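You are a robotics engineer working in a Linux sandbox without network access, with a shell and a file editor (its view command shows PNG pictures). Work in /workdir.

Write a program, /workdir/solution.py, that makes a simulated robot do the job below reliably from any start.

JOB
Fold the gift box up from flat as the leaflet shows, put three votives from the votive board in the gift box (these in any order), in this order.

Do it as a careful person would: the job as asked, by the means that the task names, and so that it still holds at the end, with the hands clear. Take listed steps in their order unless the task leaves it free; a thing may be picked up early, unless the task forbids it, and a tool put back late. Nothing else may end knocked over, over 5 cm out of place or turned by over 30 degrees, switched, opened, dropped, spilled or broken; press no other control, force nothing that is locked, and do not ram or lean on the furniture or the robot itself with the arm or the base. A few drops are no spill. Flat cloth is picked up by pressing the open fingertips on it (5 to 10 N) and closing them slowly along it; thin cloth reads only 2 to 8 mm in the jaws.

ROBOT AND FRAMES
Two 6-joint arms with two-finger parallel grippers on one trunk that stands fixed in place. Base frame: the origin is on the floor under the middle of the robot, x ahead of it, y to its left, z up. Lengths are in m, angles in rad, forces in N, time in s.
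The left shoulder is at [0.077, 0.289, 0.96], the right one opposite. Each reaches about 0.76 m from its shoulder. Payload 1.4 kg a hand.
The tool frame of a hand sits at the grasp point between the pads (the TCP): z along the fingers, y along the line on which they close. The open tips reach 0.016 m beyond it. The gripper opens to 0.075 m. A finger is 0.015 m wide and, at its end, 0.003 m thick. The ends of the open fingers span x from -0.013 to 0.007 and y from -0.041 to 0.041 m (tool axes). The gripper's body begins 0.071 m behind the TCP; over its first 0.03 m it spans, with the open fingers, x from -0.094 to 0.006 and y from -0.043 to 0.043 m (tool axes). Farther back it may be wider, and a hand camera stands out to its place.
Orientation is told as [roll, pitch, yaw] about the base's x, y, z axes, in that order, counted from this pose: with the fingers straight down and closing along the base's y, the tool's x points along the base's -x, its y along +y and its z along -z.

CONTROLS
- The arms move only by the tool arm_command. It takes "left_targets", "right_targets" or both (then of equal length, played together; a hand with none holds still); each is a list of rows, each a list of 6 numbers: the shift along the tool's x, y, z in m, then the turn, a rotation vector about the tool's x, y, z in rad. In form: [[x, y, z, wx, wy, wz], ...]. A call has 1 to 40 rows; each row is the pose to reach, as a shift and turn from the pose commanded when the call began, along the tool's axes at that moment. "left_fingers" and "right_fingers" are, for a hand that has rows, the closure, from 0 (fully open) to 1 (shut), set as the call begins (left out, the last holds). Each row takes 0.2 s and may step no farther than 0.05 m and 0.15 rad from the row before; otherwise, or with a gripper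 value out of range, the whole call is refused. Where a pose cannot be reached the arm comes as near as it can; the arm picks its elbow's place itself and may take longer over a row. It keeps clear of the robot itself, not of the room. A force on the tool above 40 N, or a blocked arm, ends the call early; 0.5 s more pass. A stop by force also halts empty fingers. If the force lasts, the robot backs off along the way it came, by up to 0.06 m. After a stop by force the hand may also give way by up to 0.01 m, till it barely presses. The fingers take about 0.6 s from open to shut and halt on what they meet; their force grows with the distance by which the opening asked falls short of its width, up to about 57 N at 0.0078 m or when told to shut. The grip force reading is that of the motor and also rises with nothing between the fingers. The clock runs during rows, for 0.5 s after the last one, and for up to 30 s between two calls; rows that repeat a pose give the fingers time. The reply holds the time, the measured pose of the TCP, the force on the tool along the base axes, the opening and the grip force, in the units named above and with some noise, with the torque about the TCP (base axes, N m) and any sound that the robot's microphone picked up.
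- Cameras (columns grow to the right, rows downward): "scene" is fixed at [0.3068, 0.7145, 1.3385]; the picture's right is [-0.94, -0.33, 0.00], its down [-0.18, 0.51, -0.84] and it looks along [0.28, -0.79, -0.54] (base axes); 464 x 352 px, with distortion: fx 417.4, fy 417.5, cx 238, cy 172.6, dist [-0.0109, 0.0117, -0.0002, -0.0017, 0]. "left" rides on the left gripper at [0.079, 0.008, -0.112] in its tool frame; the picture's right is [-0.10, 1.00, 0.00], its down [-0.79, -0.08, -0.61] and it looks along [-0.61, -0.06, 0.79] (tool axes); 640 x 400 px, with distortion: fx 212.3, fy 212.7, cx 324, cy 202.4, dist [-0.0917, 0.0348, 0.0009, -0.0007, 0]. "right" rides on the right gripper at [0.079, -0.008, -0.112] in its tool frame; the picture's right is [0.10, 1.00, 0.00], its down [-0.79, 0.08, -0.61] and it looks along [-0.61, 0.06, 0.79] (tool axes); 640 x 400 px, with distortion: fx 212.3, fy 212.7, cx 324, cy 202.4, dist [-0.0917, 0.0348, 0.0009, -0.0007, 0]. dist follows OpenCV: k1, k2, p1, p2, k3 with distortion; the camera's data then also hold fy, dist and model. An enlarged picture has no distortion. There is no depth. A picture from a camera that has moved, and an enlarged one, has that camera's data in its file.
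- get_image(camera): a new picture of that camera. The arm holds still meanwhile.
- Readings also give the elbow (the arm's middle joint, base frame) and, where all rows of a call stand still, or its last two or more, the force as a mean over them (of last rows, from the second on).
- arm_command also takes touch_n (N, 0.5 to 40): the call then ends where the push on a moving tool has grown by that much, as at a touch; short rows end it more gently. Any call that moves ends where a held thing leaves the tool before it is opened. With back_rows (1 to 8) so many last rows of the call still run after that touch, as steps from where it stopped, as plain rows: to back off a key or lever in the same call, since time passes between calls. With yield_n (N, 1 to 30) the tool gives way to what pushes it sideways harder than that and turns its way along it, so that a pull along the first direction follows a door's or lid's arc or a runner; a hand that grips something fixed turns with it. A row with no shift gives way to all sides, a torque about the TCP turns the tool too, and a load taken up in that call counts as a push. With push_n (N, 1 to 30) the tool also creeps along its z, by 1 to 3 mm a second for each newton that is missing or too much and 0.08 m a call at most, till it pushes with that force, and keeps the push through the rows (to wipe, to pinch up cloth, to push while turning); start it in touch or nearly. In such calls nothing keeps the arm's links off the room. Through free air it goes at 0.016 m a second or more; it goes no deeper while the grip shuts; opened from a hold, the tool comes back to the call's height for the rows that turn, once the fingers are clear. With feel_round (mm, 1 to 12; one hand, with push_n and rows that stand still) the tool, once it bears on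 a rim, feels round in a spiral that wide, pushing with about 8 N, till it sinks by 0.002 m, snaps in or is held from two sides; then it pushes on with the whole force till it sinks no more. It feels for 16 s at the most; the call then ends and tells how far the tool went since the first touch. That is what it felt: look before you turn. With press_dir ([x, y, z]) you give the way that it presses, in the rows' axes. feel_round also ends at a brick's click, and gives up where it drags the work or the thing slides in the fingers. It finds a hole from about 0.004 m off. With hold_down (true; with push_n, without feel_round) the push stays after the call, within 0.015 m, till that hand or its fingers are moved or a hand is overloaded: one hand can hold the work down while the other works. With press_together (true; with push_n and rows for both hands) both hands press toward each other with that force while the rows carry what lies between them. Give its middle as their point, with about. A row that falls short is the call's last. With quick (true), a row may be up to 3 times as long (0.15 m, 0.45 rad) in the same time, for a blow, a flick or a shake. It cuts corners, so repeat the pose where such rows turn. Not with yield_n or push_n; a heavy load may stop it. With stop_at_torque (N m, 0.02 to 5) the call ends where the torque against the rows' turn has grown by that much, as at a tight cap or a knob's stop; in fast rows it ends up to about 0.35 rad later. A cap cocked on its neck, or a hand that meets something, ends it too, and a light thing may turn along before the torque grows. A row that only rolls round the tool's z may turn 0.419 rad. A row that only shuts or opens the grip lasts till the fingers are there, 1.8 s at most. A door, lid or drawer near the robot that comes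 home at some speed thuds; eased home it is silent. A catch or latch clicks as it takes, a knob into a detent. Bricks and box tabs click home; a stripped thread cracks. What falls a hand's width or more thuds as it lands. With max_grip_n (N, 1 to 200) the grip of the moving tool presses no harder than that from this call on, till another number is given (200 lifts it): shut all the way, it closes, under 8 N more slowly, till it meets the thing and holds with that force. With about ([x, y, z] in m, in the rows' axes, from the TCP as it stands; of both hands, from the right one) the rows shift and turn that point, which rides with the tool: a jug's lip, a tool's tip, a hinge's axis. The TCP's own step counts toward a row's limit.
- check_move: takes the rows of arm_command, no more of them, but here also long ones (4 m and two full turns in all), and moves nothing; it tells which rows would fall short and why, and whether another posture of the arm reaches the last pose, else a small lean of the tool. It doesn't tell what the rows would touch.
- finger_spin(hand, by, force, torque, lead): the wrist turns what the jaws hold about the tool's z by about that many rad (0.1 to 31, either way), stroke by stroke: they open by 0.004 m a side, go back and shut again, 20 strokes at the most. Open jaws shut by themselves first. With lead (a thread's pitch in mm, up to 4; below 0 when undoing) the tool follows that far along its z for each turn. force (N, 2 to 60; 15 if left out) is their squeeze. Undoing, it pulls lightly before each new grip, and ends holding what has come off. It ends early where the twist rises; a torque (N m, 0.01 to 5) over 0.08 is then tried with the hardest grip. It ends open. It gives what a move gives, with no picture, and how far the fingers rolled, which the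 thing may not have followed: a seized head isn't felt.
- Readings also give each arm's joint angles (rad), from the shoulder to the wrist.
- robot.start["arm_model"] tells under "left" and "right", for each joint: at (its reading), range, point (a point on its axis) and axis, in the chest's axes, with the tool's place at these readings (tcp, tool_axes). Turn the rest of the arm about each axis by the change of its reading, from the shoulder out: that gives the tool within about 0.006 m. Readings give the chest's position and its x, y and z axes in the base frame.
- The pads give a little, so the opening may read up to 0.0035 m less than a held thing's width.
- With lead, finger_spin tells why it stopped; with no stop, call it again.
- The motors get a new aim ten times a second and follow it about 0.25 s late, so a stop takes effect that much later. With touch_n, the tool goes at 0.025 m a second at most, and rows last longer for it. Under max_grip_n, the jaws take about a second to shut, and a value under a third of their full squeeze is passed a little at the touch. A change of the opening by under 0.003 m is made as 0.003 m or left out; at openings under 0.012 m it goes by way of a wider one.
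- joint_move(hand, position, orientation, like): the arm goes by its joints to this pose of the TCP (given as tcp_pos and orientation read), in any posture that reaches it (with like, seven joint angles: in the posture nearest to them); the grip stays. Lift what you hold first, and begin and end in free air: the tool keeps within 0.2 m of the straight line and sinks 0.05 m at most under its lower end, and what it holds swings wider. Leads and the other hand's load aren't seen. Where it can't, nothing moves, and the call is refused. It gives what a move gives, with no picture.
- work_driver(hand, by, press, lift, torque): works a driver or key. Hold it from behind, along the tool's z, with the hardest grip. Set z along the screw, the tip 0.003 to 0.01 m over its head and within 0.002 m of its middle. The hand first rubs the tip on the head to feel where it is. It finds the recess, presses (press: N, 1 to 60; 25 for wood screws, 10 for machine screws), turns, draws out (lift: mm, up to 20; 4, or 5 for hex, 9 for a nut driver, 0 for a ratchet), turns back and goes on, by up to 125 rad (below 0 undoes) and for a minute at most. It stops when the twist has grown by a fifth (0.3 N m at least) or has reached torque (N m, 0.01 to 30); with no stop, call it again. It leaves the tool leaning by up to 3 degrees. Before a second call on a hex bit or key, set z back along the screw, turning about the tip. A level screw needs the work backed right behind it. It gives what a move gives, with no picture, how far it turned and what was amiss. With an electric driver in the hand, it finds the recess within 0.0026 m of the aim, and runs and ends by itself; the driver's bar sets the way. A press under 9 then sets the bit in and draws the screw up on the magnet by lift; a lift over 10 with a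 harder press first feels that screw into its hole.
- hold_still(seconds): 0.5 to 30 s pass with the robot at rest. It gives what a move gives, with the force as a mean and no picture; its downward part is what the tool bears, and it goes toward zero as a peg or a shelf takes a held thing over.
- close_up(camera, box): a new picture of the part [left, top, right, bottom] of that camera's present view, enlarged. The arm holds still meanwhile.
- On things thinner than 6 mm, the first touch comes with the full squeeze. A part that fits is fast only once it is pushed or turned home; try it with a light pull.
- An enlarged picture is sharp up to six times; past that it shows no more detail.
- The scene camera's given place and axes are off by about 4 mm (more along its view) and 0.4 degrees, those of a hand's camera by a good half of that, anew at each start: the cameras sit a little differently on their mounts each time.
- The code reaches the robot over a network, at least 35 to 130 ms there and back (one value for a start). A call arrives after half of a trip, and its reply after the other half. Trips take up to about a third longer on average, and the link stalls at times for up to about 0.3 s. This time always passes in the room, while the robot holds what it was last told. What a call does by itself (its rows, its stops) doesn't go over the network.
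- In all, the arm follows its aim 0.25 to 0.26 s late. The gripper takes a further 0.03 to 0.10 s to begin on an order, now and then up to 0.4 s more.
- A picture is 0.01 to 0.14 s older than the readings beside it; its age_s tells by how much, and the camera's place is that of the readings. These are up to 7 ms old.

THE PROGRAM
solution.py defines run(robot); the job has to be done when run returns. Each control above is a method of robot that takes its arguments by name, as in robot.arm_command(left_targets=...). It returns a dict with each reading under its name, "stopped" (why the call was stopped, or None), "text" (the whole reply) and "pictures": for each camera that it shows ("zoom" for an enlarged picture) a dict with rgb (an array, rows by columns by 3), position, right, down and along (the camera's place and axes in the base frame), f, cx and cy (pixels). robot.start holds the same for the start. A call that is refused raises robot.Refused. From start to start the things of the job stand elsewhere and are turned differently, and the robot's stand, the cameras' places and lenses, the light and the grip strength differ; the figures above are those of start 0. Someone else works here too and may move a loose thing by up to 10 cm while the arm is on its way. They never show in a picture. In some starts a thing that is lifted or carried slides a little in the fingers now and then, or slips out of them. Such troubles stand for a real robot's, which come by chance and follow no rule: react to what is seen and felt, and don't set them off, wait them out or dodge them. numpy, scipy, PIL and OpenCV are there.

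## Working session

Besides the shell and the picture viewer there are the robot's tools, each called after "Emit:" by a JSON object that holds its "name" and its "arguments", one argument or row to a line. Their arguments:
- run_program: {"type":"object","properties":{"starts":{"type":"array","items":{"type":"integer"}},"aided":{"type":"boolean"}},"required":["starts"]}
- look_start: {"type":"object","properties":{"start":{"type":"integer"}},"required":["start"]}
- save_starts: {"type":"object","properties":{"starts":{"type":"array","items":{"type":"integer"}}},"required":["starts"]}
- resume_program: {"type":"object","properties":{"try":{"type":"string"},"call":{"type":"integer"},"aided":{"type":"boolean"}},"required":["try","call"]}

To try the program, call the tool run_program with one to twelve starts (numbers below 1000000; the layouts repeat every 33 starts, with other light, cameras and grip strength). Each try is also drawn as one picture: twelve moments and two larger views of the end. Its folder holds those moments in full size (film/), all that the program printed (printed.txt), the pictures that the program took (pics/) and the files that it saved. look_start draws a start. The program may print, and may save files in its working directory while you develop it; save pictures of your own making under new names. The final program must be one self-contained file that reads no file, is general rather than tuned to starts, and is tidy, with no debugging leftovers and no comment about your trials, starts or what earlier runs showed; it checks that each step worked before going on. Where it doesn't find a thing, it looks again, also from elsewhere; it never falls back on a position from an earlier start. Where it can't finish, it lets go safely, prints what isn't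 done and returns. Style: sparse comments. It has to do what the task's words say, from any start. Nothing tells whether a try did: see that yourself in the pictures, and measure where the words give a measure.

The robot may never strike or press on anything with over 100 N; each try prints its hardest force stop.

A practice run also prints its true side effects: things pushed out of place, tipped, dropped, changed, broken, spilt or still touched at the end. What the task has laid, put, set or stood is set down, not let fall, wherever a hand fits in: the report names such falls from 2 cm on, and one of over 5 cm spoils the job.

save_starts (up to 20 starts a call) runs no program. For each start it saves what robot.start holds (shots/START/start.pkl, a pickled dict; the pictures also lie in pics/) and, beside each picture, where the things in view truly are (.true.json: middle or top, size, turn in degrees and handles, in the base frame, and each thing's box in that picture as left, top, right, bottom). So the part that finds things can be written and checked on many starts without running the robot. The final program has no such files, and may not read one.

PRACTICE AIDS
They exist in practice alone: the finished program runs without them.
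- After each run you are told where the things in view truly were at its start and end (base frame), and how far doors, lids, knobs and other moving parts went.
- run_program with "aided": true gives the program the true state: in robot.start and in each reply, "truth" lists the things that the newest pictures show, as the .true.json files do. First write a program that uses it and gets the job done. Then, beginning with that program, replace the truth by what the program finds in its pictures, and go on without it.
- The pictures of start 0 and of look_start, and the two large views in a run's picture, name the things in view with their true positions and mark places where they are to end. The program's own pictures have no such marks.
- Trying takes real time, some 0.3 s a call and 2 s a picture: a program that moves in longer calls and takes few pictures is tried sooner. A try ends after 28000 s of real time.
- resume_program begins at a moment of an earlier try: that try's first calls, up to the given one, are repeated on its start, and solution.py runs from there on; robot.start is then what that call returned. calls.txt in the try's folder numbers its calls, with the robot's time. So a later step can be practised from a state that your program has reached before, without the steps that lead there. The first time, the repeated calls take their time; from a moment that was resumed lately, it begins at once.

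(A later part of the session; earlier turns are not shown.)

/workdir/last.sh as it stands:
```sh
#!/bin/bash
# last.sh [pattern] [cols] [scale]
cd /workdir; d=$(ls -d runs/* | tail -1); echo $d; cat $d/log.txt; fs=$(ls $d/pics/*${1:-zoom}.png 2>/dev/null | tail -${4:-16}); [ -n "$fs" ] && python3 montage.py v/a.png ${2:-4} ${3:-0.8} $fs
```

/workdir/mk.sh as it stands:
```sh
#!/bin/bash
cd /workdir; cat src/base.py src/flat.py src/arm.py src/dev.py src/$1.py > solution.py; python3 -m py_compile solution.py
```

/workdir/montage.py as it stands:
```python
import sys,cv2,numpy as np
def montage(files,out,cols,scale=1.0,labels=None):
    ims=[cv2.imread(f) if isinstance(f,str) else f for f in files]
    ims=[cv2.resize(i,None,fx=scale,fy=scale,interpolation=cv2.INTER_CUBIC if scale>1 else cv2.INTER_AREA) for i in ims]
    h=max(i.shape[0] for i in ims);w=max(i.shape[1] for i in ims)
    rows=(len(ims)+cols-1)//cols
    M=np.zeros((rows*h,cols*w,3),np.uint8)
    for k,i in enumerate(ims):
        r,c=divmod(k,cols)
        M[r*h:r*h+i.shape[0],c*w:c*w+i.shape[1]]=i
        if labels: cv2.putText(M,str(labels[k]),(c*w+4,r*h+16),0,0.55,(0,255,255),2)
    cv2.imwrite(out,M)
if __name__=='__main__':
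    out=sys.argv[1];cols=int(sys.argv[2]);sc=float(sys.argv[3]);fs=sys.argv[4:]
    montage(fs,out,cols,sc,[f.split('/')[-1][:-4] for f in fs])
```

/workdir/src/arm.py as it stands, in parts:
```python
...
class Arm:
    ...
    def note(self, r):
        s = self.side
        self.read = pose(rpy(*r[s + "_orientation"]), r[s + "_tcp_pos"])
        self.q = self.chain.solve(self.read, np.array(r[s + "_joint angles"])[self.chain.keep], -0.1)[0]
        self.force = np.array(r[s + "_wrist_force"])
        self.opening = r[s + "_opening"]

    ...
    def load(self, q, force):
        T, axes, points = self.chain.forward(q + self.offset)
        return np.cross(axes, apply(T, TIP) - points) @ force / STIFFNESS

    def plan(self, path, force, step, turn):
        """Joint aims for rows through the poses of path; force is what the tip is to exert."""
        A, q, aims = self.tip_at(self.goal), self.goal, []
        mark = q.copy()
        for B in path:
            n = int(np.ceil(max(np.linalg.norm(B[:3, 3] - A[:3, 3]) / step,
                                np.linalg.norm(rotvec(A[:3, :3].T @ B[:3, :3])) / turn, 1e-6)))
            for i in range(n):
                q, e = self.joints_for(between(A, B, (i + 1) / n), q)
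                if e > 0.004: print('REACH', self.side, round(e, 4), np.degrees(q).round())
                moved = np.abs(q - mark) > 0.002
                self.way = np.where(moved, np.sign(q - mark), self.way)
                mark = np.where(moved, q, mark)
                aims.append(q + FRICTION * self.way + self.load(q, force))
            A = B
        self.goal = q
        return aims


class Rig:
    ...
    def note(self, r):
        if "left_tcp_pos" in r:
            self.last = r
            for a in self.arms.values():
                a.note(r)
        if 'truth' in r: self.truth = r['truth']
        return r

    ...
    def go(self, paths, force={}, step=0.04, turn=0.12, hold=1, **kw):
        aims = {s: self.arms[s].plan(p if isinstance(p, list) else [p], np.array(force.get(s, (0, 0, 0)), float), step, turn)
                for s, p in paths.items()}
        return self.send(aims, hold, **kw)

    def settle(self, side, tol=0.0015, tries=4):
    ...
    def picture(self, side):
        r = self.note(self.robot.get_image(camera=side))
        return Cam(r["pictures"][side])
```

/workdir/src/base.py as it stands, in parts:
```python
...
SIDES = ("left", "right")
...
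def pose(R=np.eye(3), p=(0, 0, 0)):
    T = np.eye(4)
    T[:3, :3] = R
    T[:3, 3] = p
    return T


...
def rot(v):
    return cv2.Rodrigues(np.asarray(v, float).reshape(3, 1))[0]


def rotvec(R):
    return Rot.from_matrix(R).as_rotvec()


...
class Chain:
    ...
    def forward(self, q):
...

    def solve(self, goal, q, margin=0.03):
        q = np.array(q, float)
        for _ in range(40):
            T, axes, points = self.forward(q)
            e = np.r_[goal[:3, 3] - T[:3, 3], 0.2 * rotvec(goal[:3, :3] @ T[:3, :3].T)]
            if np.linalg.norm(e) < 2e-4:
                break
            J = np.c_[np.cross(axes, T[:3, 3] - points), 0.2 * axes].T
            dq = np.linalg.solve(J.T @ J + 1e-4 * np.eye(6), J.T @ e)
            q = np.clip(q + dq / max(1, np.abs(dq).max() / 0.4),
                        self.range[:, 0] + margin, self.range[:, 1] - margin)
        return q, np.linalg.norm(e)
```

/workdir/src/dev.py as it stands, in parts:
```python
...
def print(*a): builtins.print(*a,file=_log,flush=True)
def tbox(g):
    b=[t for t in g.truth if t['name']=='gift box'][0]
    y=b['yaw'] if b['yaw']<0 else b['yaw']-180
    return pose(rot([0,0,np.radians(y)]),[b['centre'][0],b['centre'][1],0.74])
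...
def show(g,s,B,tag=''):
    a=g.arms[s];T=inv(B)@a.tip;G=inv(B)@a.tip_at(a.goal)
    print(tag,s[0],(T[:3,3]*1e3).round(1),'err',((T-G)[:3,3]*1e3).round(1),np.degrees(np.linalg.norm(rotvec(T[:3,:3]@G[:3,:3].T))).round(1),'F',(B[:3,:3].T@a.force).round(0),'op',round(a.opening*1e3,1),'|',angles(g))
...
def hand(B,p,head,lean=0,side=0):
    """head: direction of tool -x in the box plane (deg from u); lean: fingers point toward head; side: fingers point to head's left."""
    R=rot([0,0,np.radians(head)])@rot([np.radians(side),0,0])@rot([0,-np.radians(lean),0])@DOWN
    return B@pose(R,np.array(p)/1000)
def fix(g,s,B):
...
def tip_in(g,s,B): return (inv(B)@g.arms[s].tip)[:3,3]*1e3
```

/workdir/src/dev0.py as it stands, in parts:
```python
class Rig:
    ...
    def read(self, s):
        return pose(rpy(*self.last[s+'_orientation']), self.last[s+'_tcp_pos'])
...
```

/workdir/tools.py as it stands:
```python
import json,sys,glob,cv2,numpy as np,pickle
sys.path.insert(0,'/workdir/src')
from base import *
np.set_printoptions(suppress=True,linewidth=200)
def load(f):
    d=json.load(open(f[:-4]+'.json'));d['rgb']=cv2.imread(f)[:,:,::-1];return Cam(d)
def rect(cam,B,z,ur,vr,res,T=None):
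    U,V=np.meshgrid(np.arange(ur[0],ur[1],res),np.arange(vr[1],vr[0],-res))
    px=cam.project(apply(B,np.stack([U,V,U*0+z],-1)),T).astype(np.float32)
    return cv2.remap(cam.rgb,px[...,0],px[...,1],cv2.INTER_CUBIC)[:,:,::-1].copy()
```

```bash
cd /workdir; ./last.sh right 4 0.6 12 | sed 's/box .0.43., 0.019, 0.741. -105 t0//'
```

```text
runs/010_start23
fix left 173 0.17 [-7.  -3.  -2.1] [-1.4  2.1 -2.9  3.8 -1.3 -0. ]
fix right 207 0.1 [-1.2  1.6  2.3] [ 1.3 -0.9  0.2 -0.5  2.4  1.2]
hover l [-20.2 -75.9  17.9] err [-0.2  0.6 -0.4] 0.6 F [-1. -2. -0.] op 75.1 |  
down l [-20.8 -78.5   2.3] err [-0.8 -2.  -1.1] 0.7 F [ 0. -0.  1.] op 75.1 |  
press l [-20.5 -78.8   1.5] err [-0.5 -2.3 -0.9] 0.8 F [0. 1. 9.] op 74.8 |  
close l [-20.5 -78.4   1.3] err [-0.5 -2.  -0.1] 0.8 F [-0. -0. 11.] op 69.9 |  
close l [-20.2 -77.8   1.1] err [-0.2 -1.3 -0.2] 0.8 F [ 0. -0. 10.] op 65.9 |  box [0.43, 0.02, 0.741] -105 t0
roll3 l [-21.5 -78.    4. ] err [-1.5 -2.  -0.8] 0.6 F [-1. -2.  7.] op 65.9 |  box [0.43, 0.02, 0.741] -105 t0
roll8 l [-22.2 -78.3   6.9] err [-2.2 -2.5 -0.8] 0.8 F [-0. -3.  7.] op 65.6 |  box [0.43, 0.02, 0.741] -105 t0
roll15 l [-22.6 -76.8  10.2] err [-2.5 -3.8 -0.8] 0.6 F [-1. -4.  7.] op 61.6 |  box [0.43, 0.02, 0.741] -105 t0
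roll25 l [-23.3 -76.4  15.6] err [-3.3 -5.3 -0.5] 1.2 F [-1. -4.  6.] op 61.3 |  box [0.43, 0.02, 0.741] -105 t0
REACH left 0.0094 [ 37.  67.  52.  80.  72. -71.]
REACH left 0.0339 [ 37.  70.  46.  80.  72. -72.]
REACH left 0.0664 [ 36.  74.  38.  80.  71. -72.]
REACH left 0.121 [ 36.  80.  23.  80.  71. -72.]
REACH left 0.1456 [ 36.  77.  28.  80.  71. -73.]
roll35 l [-1.7  3.  11. ] err [-10.7 -11.6   1.7] 3.4 F [-1. -2.  7.] op 58.1 |  box [0.472, -0.004, 0.741] -110 t0
REACH left 0.0282 [ 36.  81.  21.  80.  71. -73.]
REACH left 0.0428 [ 36.  82.  18.  80.  70. -73.]
REACH left 0.0627 [ 36.  79.  24.  80.  70. -73.]
REACH left 0.0724 [ 36.  76.  30.  80.  70. -73.]
REACH left 0.0802 [ 36.  74.  34.  80.  70. -73.]
REACH left 0.0873 [ 36.  74.  34.  80.  70. -73.]
REACH left 0.0942 [ 35.  74.  34.  80.  70. -73.]
REACH left 0.1011 [ 35.  74.  34.  80.  70. -74.]
REACH left 0.1079 [ 35.  75.  34.  80.  69. -74.]
REACH left 0.1149 [ 35.  75.  34.  79.  69. -74.]
REACH left 0.1218 [ 35.  75.  34.  79.  69. -74.]
REACH left 0.1288 [ 35.  75.  34.  78.  69. -74.]
REACH left 0.1358 [ 35.  75.  34.  78.  69. -74.]
REACH left 0.1427 [ 35.  75.  34.  78.  69. -74.]
REACH left 0.1497 [ 35.  75.  34.  78.  69. -74.]
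REACH left 0.1566 [ 35.  75.  34.  78.  69. -75.]
REACH left 0.1636 [ 35.  75.  34.  77.  69. -75.]
REACH left 0.1705 [ 35.  75.  34.  77.  69. -75.]
REACH left 0.1775 [ 35.  76.  34.  77.  69. -75.]
roll45 l [ 4.8 19.2  7.1] err [ 1.3 12.8  6.6] 3.1 F [-1. -3. 10.] op 54.0 |  box [0.473, -0.004, 0.741] -113 t0
REACH left 0.0457 [ 35.  85.  14.  80.  69. -75.]
REACH left 0.0384 [ 35.  87.  12.  80.  69. -75.]
REACH left 0.0633 [ 35.  87.  12.  80.  69. -75.]
REACH left 0.0953 [ 35.  87.  12.  80.  69. -75.]
REACH left 0.1245 [ 35.  87.  12.  80.  69. -75.]
open l [15.4 44.8  8.4] err [-2.1 -3.9 17.8] 1.5 F [-1. -4.  6.] op 74.5 |  box [0.484, -0.01, 0.741] -114 t0
REACH left 0.0096 [ 35.  87.  10.  80.  69. -75.]
REACH left 0.0253 [ 35.  86.  10.  80.  69. -75.]
REACH left 0.0602 [ 35.  84.  10.  80.  68. -75.]
REACH left 0.0967 [ 35.  83.  10.  80.  68. -75.]
REACH left 0.1336 [ 35.  81.  10.  80.  68. -75.]
REACH left 0.1709 [ 35.  79.  10.  80.  68. -75.]
away l [25.5 81.  68.5] err [-2.3  1.4  0.3] 0.4 F [ 0.  0. -1.] op 74.8 |  box [0.484, -0.01, 0.741] -114 t0
10s l [25.3 80.6 68.8] err [-2.5  1.   0.6] 0.4 F [-0.  1. -1.] op 74.8 |  box [0.484, -0.01, 0.741] -114 t0
```

View /workdir/v/a.png

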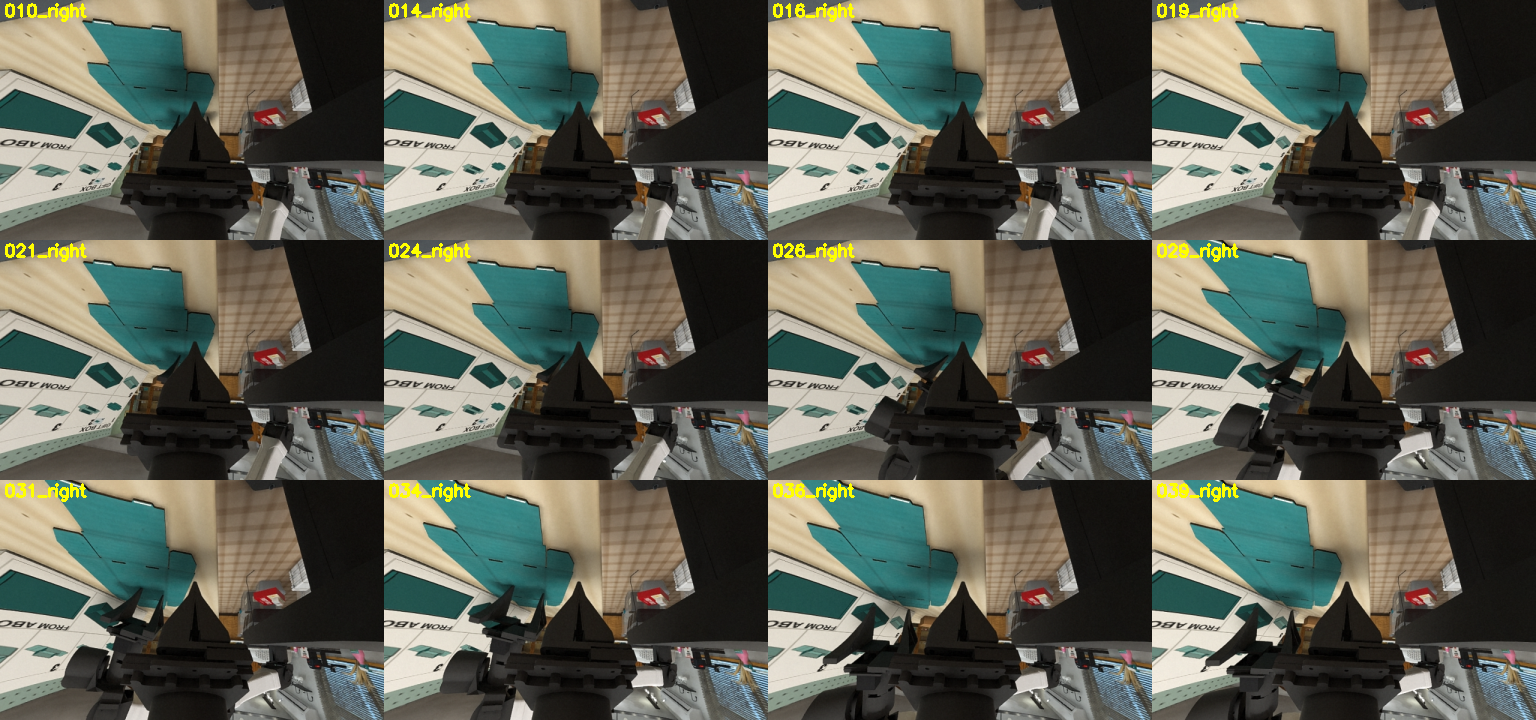

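```bash
cd /workdir; python3 - <<'E'
s=open('src/base.py').read()
a=s.index("    def solve(self")
s=s[:a]+'''    def solve(self, goal, q, margin=0.03, weight=0.05):
        """Nearest joints to q for the pose, and the miss; at a limit the turn gives way first."""
        low, high = self.range[:, 0] + margin, self.range[:, 1] - margin
        q = np.clip(q, low, high)
        for _ in range(40):
            T, axes, points = self.forward(q)
            e = np.r_[goal[:3, 3] - T[:3, 3], weight * rotvec(goal[:3, :3] @ T[:3, :3].T)]
            J = np.c_[np.cross(axes, T[:3, 3] - points), weight * axes].T
            for _ in range(2):
                dq = np.linalg.solve(J.T @ J + (1e-6 + 0.03 * np.linalg.norm(e)) * np.eye(6), J.T @ e)
                J = J * ~((q <= low) & (dq < 0) | (q >= high) & (dq > 0))
            if np.linalg.norm(e) < 2e-5 or np.abs(dq).max() < 1e-4:
                break
            q = np.clip(q + dq / max(1, np.abs(dq).max() / 0.4), low, high)
        return q, np.linalg.norm(e)
'''
s=s.replace("(1e-6 + 0.03 * np.linalg.norm(e))","(1e-6 + 0.02 * e @ e + 0.002 * np.linalg.norm(e))")
open('src/base.py','w').write(s)
s=open('src/arm.py').read()
s=s.replace("if e > 0.004: print('REACH', self.side, round(e, 4), np.degrees(q).round())","if e > 0.003 and i == n - 1: print('REACH', self.side, round(e, 4), np.degrees(q).round())")
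open('src/arm.py','w').write(s)
E
cat >> src/dev.py <<'E'
def tips(g,s,w=100):
    g.note(g.robot.close_up(camera=s,box=[320-w,int(185-w*.62),320+w,int(185+w*.62)]))
E
cat > src/e5.py <<'E'
def pinch_pose(B,u,vB,zB,w,roll,head=0,lean=15):
    t=np.radians(roll)
    return hand(B,(u,vB-w/2*np.cos(t),zB+w/2*np.sin(t)),head,lean,-roll if head==0 else roll)
def run(robot):
    g=Rig(robot);B=tbox(g)
    L,R='left','right'
    g.go({L:hand(B,(-70,-30,90),10,15),R:hand(B,(170,-70,70),180,35)},fingers={L:0,R:1})
    for s in SIDES: fix(g,s,B)
    u=-20;vB=-37
    g.go({L:pinch_pose(B,u,vB,20,75,-2.5)});g.settle(L);show(g,L,B,'hover')
    g.go({L:pinch_pose(B,u,vB,5,75,-2.5)},step=0.005);show(g,L,B,'down')
    g.go({L:pinch_pose(B,u,vB,4,75,-2.5)},force={L:(0,0,-8)});show(g,L,B,'press');tips(g,L)
    z=tip_in(g,L,B)[2]+1.5
    g.go({L:pinch_pose(B,u,vB,z,75,-2.5)},force={L:(0,0,-8)},fingers={L:1},hold=8,max_grip_n=6);tips(g,L);show(g,L,B,'close')
    for roll in (-1,1,3,6,10,15,20,25):
        w=g.arms[L].opening*1e3
        g.go({L:pinch_pose(B,u,vB-(75-w)/2,z,w,roll)},force={L:(0,0,-8)},turn=0.02,hold=2);tips(g,L);show(g,L,B,f'roll{roll} {g.last["left_grip_force"]}')
    g.go({L:pinch_pose(B,u,vB-4,z,w,roll)},fingers={L:0},hold=3);tips(g,L);show(g,L,B,'open')
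    g.go({L:pinch_pose(B,u,vB-4,z+60,w,roll)});g.picture(R);show(g,L,B,'away')
    g.note(robot.hold_still(seconds=10));g.picture(R);show(g,L,B,'10s')
E
./mk.sh e5
```

```text
(no output)
```

Emit:
{"name": "run_program", "arguments": {
  "starts": [23],
  "aided": true
}}

```text
start 23: the program ran to its end; ended at 42 s after 33 calls; force stops 0; side effects: none; picture: runs/011_start23/film.png
truly, at the start (base frame, m): gift box middle [0.432, 0.019, 0.741], turned -105.0 degrees; votive middle [0.434, -0.258, 0.769], turned -85.0 degrees; gift box inside top [0.436, 0.018, 0.743], turned -105.0 degrees; votive middle [0.521, -0.251, 0.769], turned -85.0 degrees; votive middle [0.347, -0.266, 0.769], turned -85.0 degrees; gift box front wall middle [0.352, 0.041, 0.741], turned to -0.0 degrees (shut 90.0, open 0.0); gift box right inner wall middle [0.383, -0.164, 0.741], turned to -0.0 degrees (shut 90.0, open 0.0); gift box right wall top middle [0.391, -0.135, 0.741], turned to -0.0 degrees (shut 90.0, open 0.0); votive board middle [0.434, -0.258, 0.743], turned -85.0 degrees; gift box right front ear middle [0.321, -0.08, 0.741], turned to -0.0 degrees (shut 90.0, open 0.0); gift box right outer wall middle [0.399, -0.107, 0.741], turned to 0.0 degrees (shut 90.0, open 0.0); gift box left front ear middle [0.386, 0.161, 0.741], turned to -0.0 degrees (shut 90.0, open 0.0); gift box right back ear middle [0.479, -0.123, 0.741], turned to 0.0 degrees (shut 90.0, open 0.0); gift box left outer wall middle [0.466, 0.144, 0.741], turned to 0.0 degrees (shut 90.0, open 0.0); gift box back wall middle [0.513, -0.003, 0.741], turned to -0.0 degrees (shut 90.0, open 0.0); gift box left wall top middle [0.474, 0.173, 0.741], turned to -0.0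 degrees (shut 90.0, open 0.0)
truly, at the end (base frame, m): gift box middle [0.452, 0.01, 0.741], turned -106.0 degrees; votive middle [0.434, -0.258, 0.769], turned -85.0 degrees; gift box inside top [0.456, 0.009, 0.743], turned -106.0 degrees; votive middle [0.347, -0.266, 0.769], turned -85.0 degrees; gift box front wall middle [0.372, 0.033, 0.742], turned to 0.2 degrees (shut 90.0, open 0.0); gift box right front ear middle [0.339, -0.088, 0.742], turned to 0.0 degrees (shut 90.0, open 0.0); gift box right inner wall middle [0.401, -0.172, 0.742], turned to -0.0 degrees (shut 90.0, open 0.0); gift box right wall top middle [0.409, -0.144, 0.742], turned to -0.0 degrees (shut 90.0, open 0.0); gift box left front ear middle [0.407, 0.152, 0.742], turned to 0.1 degrees (shut 90.0, open 0.0); gift box right outer wall middle [0.417, -0.115, 0.742], turned to 0.0 degrees (shut 90.0, open 0.0); gift box left outer wall middle [0.487, 0.135, 0.742], turned to 0.0 degrees (shut 90.0, open 0.0); gift box left wall top middle [0.495, 0.164, 0.742], turned to -0.0 degrees (shut 90.0, open 0.0); gift box back wall middle [0.532, -0.012, 0.742], turned to 0.0 degrees (shut 90.0, open 0.0); votive board middle [0.434, -0.258, 0.743], turned -85.0 degrees; gift box left back ear middle [0.564, 0.108, 0.742], turned to 0.0 degrees (shut 90.0, open 0.0); gift box left inner wall middle [0.503, 0.192, 0.742], turned to -0.0 degrees (shut 90.0, open 0.0)
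truly, parts that move: gift box front wall turns from 90 (shut) to 0 (open) degrees: -0 at the start, -0 to 9.4 on the way, 0.2 at the end; gift box right inner wall turns from 90 (shut) to 0 (open) degrees: -0 at the start, -0 to -0 on the way, -0 at the end; gift box right wall top turns from 90 (shut) to 0 (open) degrees: -0 at the start, -0 to -0 on the way, -0 at the end; gift box right front ear turns from 90 (shut) to 0 (open) degrees: -0 at the start, -0 to -0 on the way, 0 at the end; gift box right outer wall turns from 90 (shut) to 0 (open) degrees: 0 at the start, 0 to 0.1 on the way, 0 at the end; gift box left front ear turns from 90 (shut) to 0 (open) degrees: -0 at the start, -0 to 0.1 on the way, 0.1 at the end; gift box right back ear turns from 90 (shut) to 0 (open) degrees: 0 at the start, 0 to 0 on the way, 0 at the end; gift box left outer wall turns from 90 (shut) to 0 (open) degrees: 0 at the start, 0 to 0 on the way, 0 at the end
```

```bash
cd /workdir; ./last.sh zoom 4 0.6 12 | sed 's/box .0.43., 0.019, 0.741. -105 t0//'
```

```text
runs/011_start23
fix left 173 0.16 [-7.1 -3.  -2.1] [-1.4  2.1 -2.9  3.8 -1.3 -0. ]
fix right 207 0.11 [-1.3  1.6  2.3] [ 1.3 -0.9  0.2 -0.5  2.4  1.2]
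hover l [-19.9 -74.3  18.4] err [0.1 0.1 0. ] 0.3 F [ 0.  1. -2.] op 75.1 |  
down l [-19.5 -79.2   2.7] err [ 0.5 -4.7 -0.6] 0.8 F [-1. -1.  2.] op 75.1 |  
press l [-19.2 -79.9   1.3] err [ 0.8 -5.4 -1. ] 0.9 F [-1. -1. 14.] op 74.8 |  
close l [-19.2 -78.9   1.2] err [ 0.8 -4.4 -0. ] 0.6 F [-1. -2. 13.] op 63.2 |  box [0.431, 0.019, 0.742] -105 t0
roll-1 5.9 l [-21.6 -77.7   1.9] err [-1.6 -3.2 -0.4] 0.8 F [-0. -4. 10.] op 62.9 | fw=2 
roll1 5.1 l [-22.  -77.9   3.3] err [-2.  -3.4 -0.1] 1.0 F [-1. -4. 10.] op 62.9 | fw=5 
roll3 4.5 l [-22.  -77.5   4.1] err [-2.  -3.1 -0.4] 0.8 F [-1. -4. 10.] op 62.9 | fw=7 
roll6 4.0 l [-22.3 -77.7   5.7] err [-2.3 -3.3 -0.4] 1.0 F [-1. -4.  9.] op 62.9 | fw=9 
roll10 0.0 l [-22.3 -69.2   5.4] err [-2.3  4.8 -2.8] 1.0 F [-0. -1.  6.] op 35.4 |  box [0.428, 0.02, 0.741] -105 t0
roll15 12.8 l [-21.5 -62.1   2.7] err [-1.5 11.8 -4.7] 2.7 F [-1. -1.  6.] op 0.0 |  box [0.423, 0.021, 0.741] -104 t0
roll20 12.5 l [-21.9 -62.4   1.9] err [-1.9 12.1 -0.9] 2.6 F [-0. -1. 10.] op 0.0 |  box [0.423, 0.021, 0.741] -104 t0
roll25 12.2 l [-22.1 -63.    1.7] err [-2.1 11.5 -1.2] 2.4 F [-1. -2.  9.] op 0.0 |  box [0.423, 0.021, 0.741] -104 t0
open l [-21.4 -57.1  20.6] err [ -1.4 -16.1  17.8] 3.9 F [-1. -5.  5.] op 74.5 |  box [0.449, 0.011, 0.741] -106 t0
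REACH left 0.0034 [ 34.  60.  53.  80.  70. -71.]
away l [-23.6 -44.2  69.3] err [-3.8 -3.7  7. ] 1.1 F [1. 3. 0.] op 75.1 |  box [0.452, 0.01, 0.741] -106 t0
10s l [-24.1 -44.   68.9] err [-4.3 -3.5  6.7] 1.1 F [0. 2. 0.] op 75.1 |  box [0.452, 0.01, 0.741] -106 t0
```

View /workdir/v/a.png

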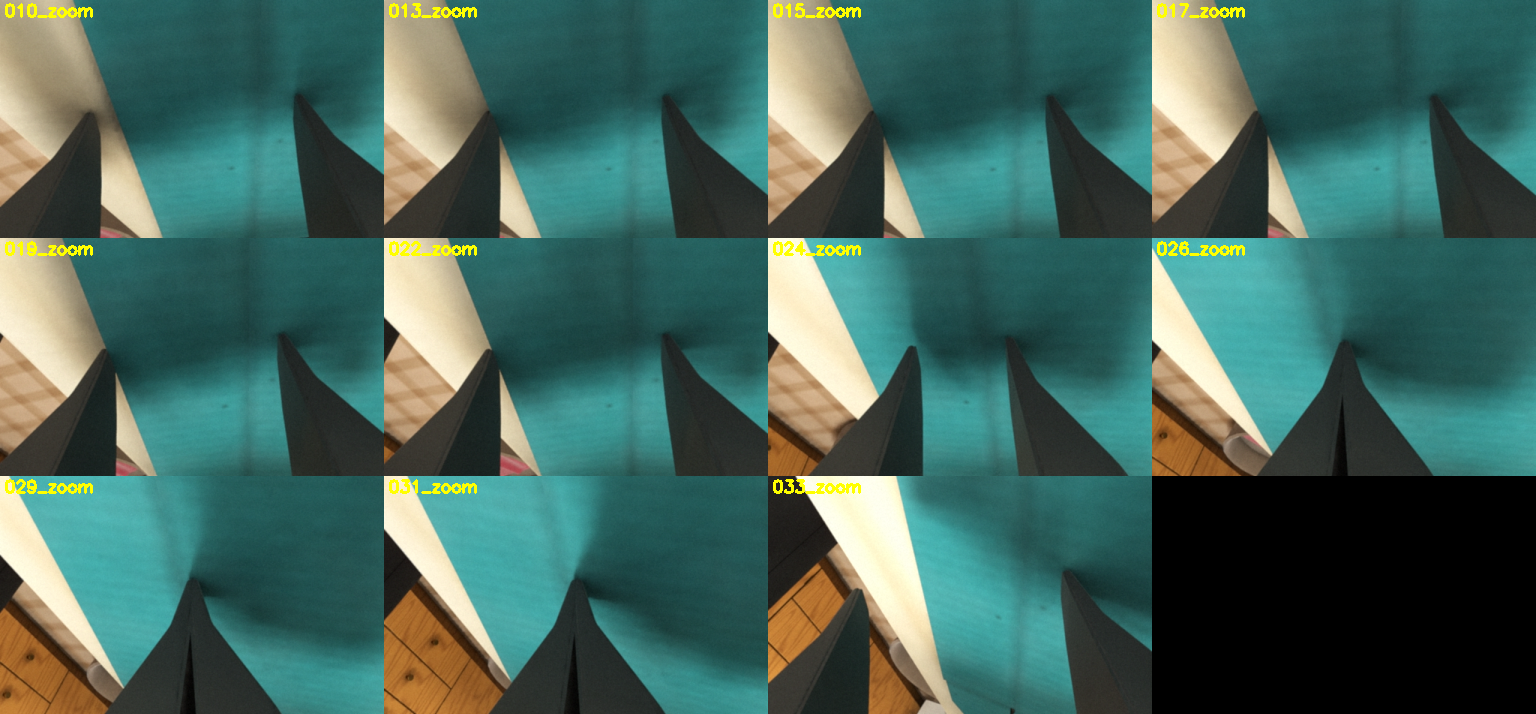

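```bash
cd /workdir; cat > src/e5.py <<'E'
def pinch_pose(B,u,vB,zB,w,roll,lean=15):
    t=np.radians(roll)
    return hand(B,(u,vB+w/2*np.cos(t),zB+w/2*np.sin(t)),0,lean,roll)
def run(robot):
    g=Rig(robot);B=tbox(g)
    L,R='left','right'
    g.go({L:hand(B,(-70,0,90),10,15),R:hand(B,(190,-70,90),150,20)},fingers={L:0,R:0})
    for s in SIDES: fix(g,s,B)
    u=-40;vB=38
    for grip,top in ((10,15),(10,30),(10,45)):
        g.go({L:pinch_pose(B,u,vB,40,75,-2.5)})
        g.go({L:pinch_pose(B,u,vB,12,75,-2.5)},step=0.01);g.settle(L);show(g,L,B,'hover')
        g.go({L:pinch_pose(B,u,vB,4,75,-2.5)},step=0.005);show(g,L,B,'down')
        g.go({L:pinch_pose(B,u,vB,4,75,-2.5)},force={L:(0,0,-10)});show(g,L,B,'press')
        z=tip_in(g,L,B)[2]+1.5
        g.go({L:pinch_pose(B,u,vB,z,75,-2.5)},force={L:(0,0,-10)},fingers={L:1},hold=8,max_grip_n=grip);tips(g,L);show(g,L,B,f'close {g.last["left_grip_force"]}')
        w=g.arms[L].opening*1e3;v=tip_in(g,L,B)[1]-w/2
        g.go({L:[pinch_pose(B,u,v,z,w,r) for r in np.arange(0,top+1,5)]},force={L:(0,0,-10)},turn=0.1,hold=0);tips(g,L);show(g,L,B,f'roll{top} {g.last["left_grip_force"]}')
        g.go({L:pinch_pose(B,u,v,z+5,w,top)});tips(g,L);show(g,L,B,'unload')
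        g.go({L:pinch_pose(B,u,v,z+20,w,top)},fingers={L:0},hold=3)
        g.go({L:pinch_pose(B,u,v,z+60,w,top)});g.picture(R);show(g,L,B,'away')
        g.note(robot.hold_still(seconds=5));g.picture(R);show(g,L,B,'5s')
        B=tbox(g)
        if [t['now'] for t in g.truth if t['name']=='gift box back wall'][0]>3: break
E
./mk.sh e5
```

```text
(no output)
```

Emit:
{"name": "run_program", "arguments": {
  "starts": [23],
  "aided": true
}}

```text
start 23: the program ran to its end; ended at 84 s after 60 calls; force stops 1, the hardest at 40 N; side effects: none; picture: runs/012_start23/film.png
truly, at the start (base frame, m): gift box middle [0.432, 0.019, 0.741], turned -105.0 degrees; votive middle [0.434, -0.258, 0.769], turned -85.0 degrees; gift box inside top [0.436, 0.018, 0.743], turned -105.0 degrees; votive middle [0.521, -0.251, 0.769], turned -85.0 degrees; votive middle [0.347, -0.266, 0.769], turned -85.0 degrees; gift box front wall middle [0.352, 0.041, 0.741], turned to -0.0 degrees (shut 90.0, open 0.0); gift box right inner wall middle [0.383, -0.164, 0.741], turned to -0.0 degrees (shut 90.0, open 0.0); gift box right wall top middle [0.391, -0.135, 0.741], turned to -0.0 degrees (shut 90.0, open 0.0); votive board middle [0.434, -0.258, 0.743], turned -85.0 degrees; gift box right front ear middle [0.321, -0.08, 0.741], turned to -0.0 degrees (shut 90.0, open 0.0); gift box right outer wall middle [0.399, -0.107, 0.741], turned to 0.0 degrees (shut 90.0, open 0.0); gift box left front ear middle [0.386, 0.161, 0.741], turned to -0.0 degrees (shut 90.0, open 0.0); gift box right back ear middle [0.479, -0.123, 0.741], turned to 0.0 degrees (shut 90.0, open 0.0); gift box left outer wall middle [0.466, 0.144, 0.741], turned to 0.0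 degrees (shut 90.0, open 0.0); gift box back wall middle [0.513, -0.003, 0.741], turned to -0.0 degrees (shut 90.0, open 0.0); gift box left wall top middle [0.474, 0.173, 0.741], turned to -0.0 degrees (shut 90.0, open 0.0)
truly, at the end (base frame, m): gift box middle [0.408, 0.03, 0.741], turned -103.0 degrees; votive middle [0.434, -0.258, 0.769], turned -85.0 degrees; gift box inside top [0.412, 0.029, 0.743], turned -103.0 degrees; votive middle [0.521, -0.251, 0.769], turned -85.0 degrees; votive middle [0.347, -0.266, 0.769], turned -85.0 degrees; gift box back wall middle [0.489, 0.011, 0.742], turned to 0.0 degrees (shut 90.0, open 0.0); gift box right inner wall middle [0.365, -0.155, 0.742], turned to 0.0 degrees (shut 90.0, open 0.0); gift box right wall top middle [0.372, -0.126, 0.742], turned to 0.0 degrees (shut 90.0, open 0.0); gift box right front ear middle [0.3, -0.073, 0.742], turned to 0.0 degrees (shut 90.0, open 0.0); gift box left back ear middle [0.516, 0.133, 0.742], turned to 0.1 degrees (shut 90.0, open 0.0); gift box right outer wall middle [0.379, -0.097, 0.742], turned to 0.0 degrees (shut 90.0, open 0.0); gift box left outer wall middle [0.438, 0.156, 0.742], turned to 0.0 degrees (shut 90.0, open 0.0); gift box left wall top middle [0.444, 0.185, 0.742], turned to -0.0 degrees (shut 90.0, open 0.0); gift box front wall middle [0.327, 0.049, 0.742], turned to 0.0 degrees (shut 90.0, open 0.0); gift box right back ear middle [0.459, -0.11, 0.742], turned to 0.0 degrees (shut 90.0, open 0.0); gift box left inner wall middle [0.451, 0.214, 0.742], turned to 0.0 degrees (shut 90.0, open 0.0)
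truly, parts that move: gift box front wall turns from 90 (shut) to 0 (open) degrees: -0 at the start, -0 to -0 on the way, 0 at the end; gift box right inner wall turns from 90 (shut) to 0 (open) degrees: -0 at the start, -0 to -0 on the way, 0 at the end; gift box right wall top turns from 90 (shut) to 0 (open) degrees: -0 at the start, -0 to -0 on the way, 0 at the end; gift box right front ear turns from 90 (shut) to 0 (open) degrees: -0 at the start, -0 to -0 on the way, 0 at the end; gift box right outer wall turns from 90 (shut) to 0 (open) degrees: 0 at the start, 0 to 0 on the way, 0 at the end; gift box left front ear turns from 90 (shut) to 0 (open) degrees: -0 at the start, -0 to -0 on the way, 0 at the end; gift box right back ear turns from 90 (shut) to 0 (open) degrees: 0 at the start, 0 to 0 on the way, 0 at the end; gift box left outer wall turns from 90 (shut) to 0 (open) degrees: 0 at the start, 0 to 0 on the way, 0 at the end
```

```bash
cd /workdir; ./last.sh zoom 3 0.6 12 | sed 's/box .0.43., 0.019, 0.741. -105 t0//'
```

```text
runs/012_start23
fix left 178 0.16 [-7.2 -2.6 -2. ] [-1.4  2.2 -3.3  4.  -1.3 -0. ]
fix right 173 0.12 [-2.4  3.1  1.9] [ 1.4 -0.3 -0.  -0.7  2.7  1.1]
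hover l [-40.4  78.9  16.3] err [-0.4  3.5  6. ] 0.8 F [-2. -5.  1.] op 75.1 |  box [0.432, 0.019, 0.742] -105 t0
down l [-40.8  73.6   2.4] err [-0.8 -1.8 -0. ] 0.9 F [-1. -4.  4.] op 74.8 |  box [0.432, 0.019, 0.742] -105 t0
press l [-40.5  73.1  -0.2] err [-0.5 -2.4 -2.6] 1.1 F [-1. -2. 12.] op 74.8 |  box [0.432, 0.019, 0.742] -105 t0
close 8.9 l [-40.4  78.7  -1.2] err [-0.4  3.2 -0.8] 1.0 F [ 1.  3. 15.] op 59.9 |  box [0.433, 0.019, 0.742] -105 t0
roll15 0.1 l [-40.2  59.6   3.3] err [ -0.2 -18.1  -5.7] 3.7 F [ 1. -2.  8.] op 6.5 | bw=1 box [0.434, 0.02, 0.742] -105 t0
unload l [-38.8  69.7  11.1] err [ 1.2 -7.9 -3. ] 1.7 F [-0. -0. -1.] op 0.0 | bw=1 box [0.436, 0.02, 0.741] -106 t0
away l [-37.   80.9  72.6] err [3.  3.3 3.6] 1.0 F [-1.  1. -1.] op 74.8 | bw=1 box [0.436, 0.02, 0.741] -106 t0
5s l [-37.4  79.6  72.8] err [2.6 1.9 3.8] 0.9 F [-0.  0.  0.] op 74.8 | bw=1 box [0.436, 0.02, 0.741] -106 t0
hover l [-38.3  70.1   1.7] err [ 1.7 -5.1 -8.7] 0.7 F [1. 4. 0.] op 74.8 |  box [0.436, 0.02, 0.742] -106 t0
  TEXT stops so far: 1, the hardest at 40 N
  TEXT stopped in row 3 (left hand): the force on the tool passed its limit at 40 N (the readings are from after the stop); the commanded pose is now the measured one
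STOP stopped in row 3 (left hand): the force on the tool passed its limit at 40 N (the readings are from after the stop); the commanded pose is now the measured one
down l [-33.7  94.1  20.4] err [0. 0. 0.] 0.0 F [ 0. -1.  1.] op 74.8 |  box [0.435, 0.02, 0.741] -105 t0
  TEXT stops so far: 1, the hardest at 40 N
press l [-35.5  81.6   0.1] err [ 4.5  6.1 -2.2] 1.5 F [-1.  0. 15.] op 74.5 |  box [0.435, 0.02, 0.742] -105 t0
  TEXT stops so far: 1, the hardest at 40 N
close 10.2 l [-35.7  78.5  -0.8] err [ 4.3  3.  -0.8] 0.8 F [-1. -2. 16.] op 63.7 |  box [0.435, 0.02, 0.742] -105 t0
REACH left 0.0058 [ 31.  86.  10.  79.  78. -77.]
REACH left 0.0102 [ 31.  86.  10.  79.  79. -76.]
REACH left 0.0148 [ 32.  85.  11.  79.  80. -76.]
REACH left 0.0193 [ 32.  85.  12.  79.  82. -75.]
REACH left 0.0239 [ 33.  84.  12.  79.  83. -75.]
REACH left 0.0285 [ 34.  84.  13.  79.  85. -74.]
  TEXT stops so far: 1, the hardest at 40 N
roll30 1.4 l [-40.6  57.9  -7.8] err [  0.2 -14.3 -23.3] 3.5 F [1. 1. 3.] op 29.4 |  box [0.41, 0.028, 0.742] -103 t0
REACH left 0.0284 [ 33.  82.  14.  79.  85. -74.]
  TEXT stops so far: 1, the hardest at 40 N
unload l [-37.1  68.5  19.1] err [ 3.7 -3.6 -1.5] 1.0 F [ 0.  1. -1.] op 0.0 |  box [0.409, 0.028, 0.742] -103 t0
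REACH left 0.0281 [ 33.  79.  17.  79.  84. -74.]
  TEXT stops so far: 1, the hardest at 40 N
  TEXT stops so far: 1, the hardest at 40 N
away l [-37.   73.9  74.6] err [ 3.  -0.3 -3. ] 0.9 F [ 1.  3. -0.] op 75.1 |  box [0.408, 0.028, 0.742] -103 t0
5s l [-37.6  71.8  72. ] err [ 2.4 -2.4 -5.6] 1.0 F [ 0.  3. -0.] op 75.1 |  box [0.408, 0.028, 0.742] -103 t0
  TEXT stops so far: 1, the hardest at 40 N
  TEXT stops so far: 1, the hardest at 40 N
  TEXT stops so far: 1, the hardest at 40 N
  TEXT stops so far: 1, the hardest at 40 N
  TEXT stops so far: 1, the hardest at 40 N
  TEXT stops so far: 1, the hardest at 40 N
hover l [-42.2  74.6   9.7] err [-2.2 -0.8 -0.7] 0.6 F [ 0. -0. -1.] op 75.1 |  box [0.408, 0.028, 0.742] -103 t0
  TEXT stops so far: 1, the hardest at 40 N
down l [-41.4  77.3   1.4] err [-1.4  1.9 -0.9] 0.5 F [ 1. -0.  5.] op 74.8 |  box [0.408, 0.028, 0.742] -103 t0
  TEXT stops so far: 1, the hardest at 40 N
press l [-41.3  76.4  -1. ] err [-1.3  1.  -3.4] 0.5 F [-1. -4. 13.] op 74.8 |  box [0.408, 0.028, 0.742] -103 t0
  TEXT stops so far: 1, the hardest at 40 N
close 7.5 l [-41.3  79.   -1.2] err [-1.3  3.5 -0.1] 0.7 F [ 1.  2. 14.] op 62.6 |  box [0.411, 0.028, 0.742] -103 t0
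  TEXT stops so far: 1, the hardest at 40 N
roll45 0.0 l [-36.5  58.7  10. ] err [  3.5 -11.1 -12.6] 3.0 F [ 1. -2. 12.] op 28.9 |  box [0.409, 0.029, 0.741] -103 t0
  TEXT stops so far: 1, the hardest at 40 N
unload l [-40.6  58.1  13.2] err [ -0.6 -11.7 -14.4] 2.8 F [ 0.  1. -2.] op 0.0 |  box [0.409, 0.03, 0.741] -103 t0
  TEXT stops so far: 1, the hardest at 40 N
  TEXT stops so far: 1, the hardest at 40 N
away l [-34.7  76.4  91.4] err [5.3 6.6 8.8] 1.9 F [ 1.  0. -0.] op 74.5 |  box [0.408, 0.03, 0.741] -103 t0
5s l [-35.6  74.9  90.2] err [4.4 5.1 7.6] 1.5 F [ 0.  0. -1.] op 74.5 |  box [0.408, 0.03, 0.741] -103 t0
```

View /workdir/v/a.png

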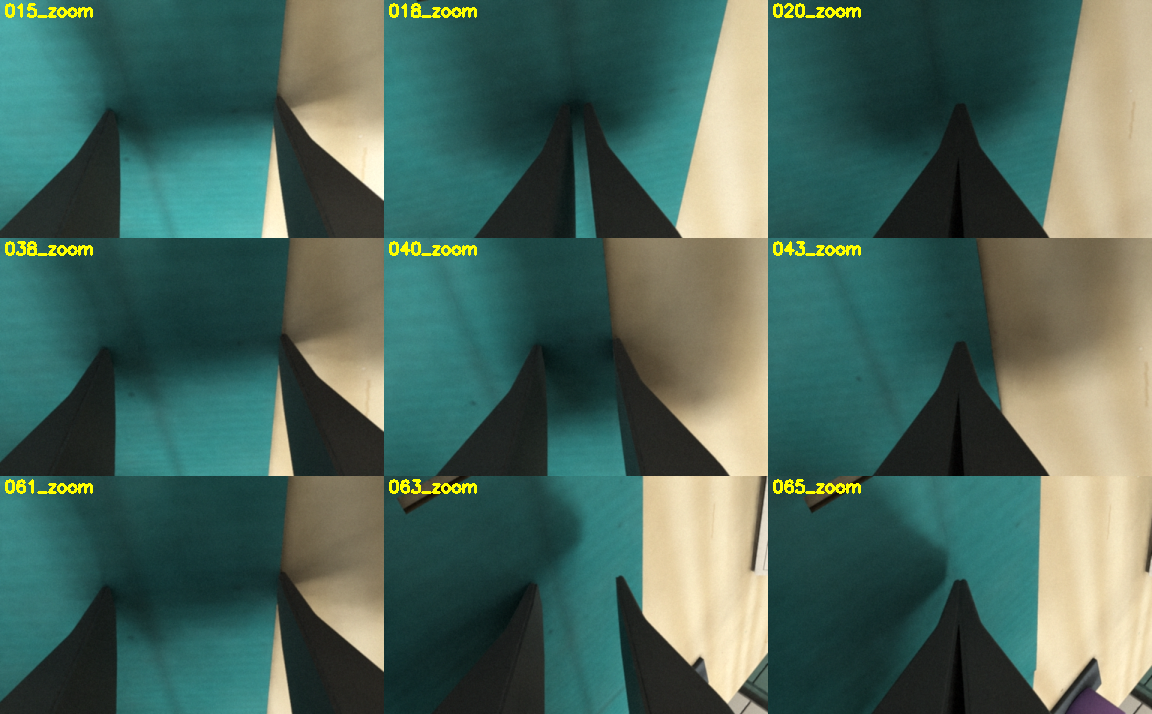

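```bash
cd /workdir
cat > layout.py <<'E'
from tools import *
from montage import montage
ims=[]
for i in range(33):
    th={}
    for c in ['scene','left','right']:
        for t in json.load(open(f'shots/{i}/pics/000_{c}.true.json'))['things']: th[t['name']]=t
    c=load(f'shots/{i}/pics/000_left.png')
    B=pose(rot([0,0,-np.pi/2]),[0,0,0.74])
    im=rect(c,B,0,(-.75,.45),(.1,.85),0.004)
    for x in (.3,.4,.5,.6,.7):
        y=int((.85-x)/.004);cv2.line(im,(0,y),(8,y),(0,0,255))
    cv2.line(im,(0,int(.55/.004)),(300,int(.55/.004)),(0,0,255));cv2.line(im,(187,0),(187,200),(0,0,255))
    ims.append(im)
montage(ims,'v/a.png',6,1,list(range(33)))
E
python3 layout.py
```

```text
(no output)
```

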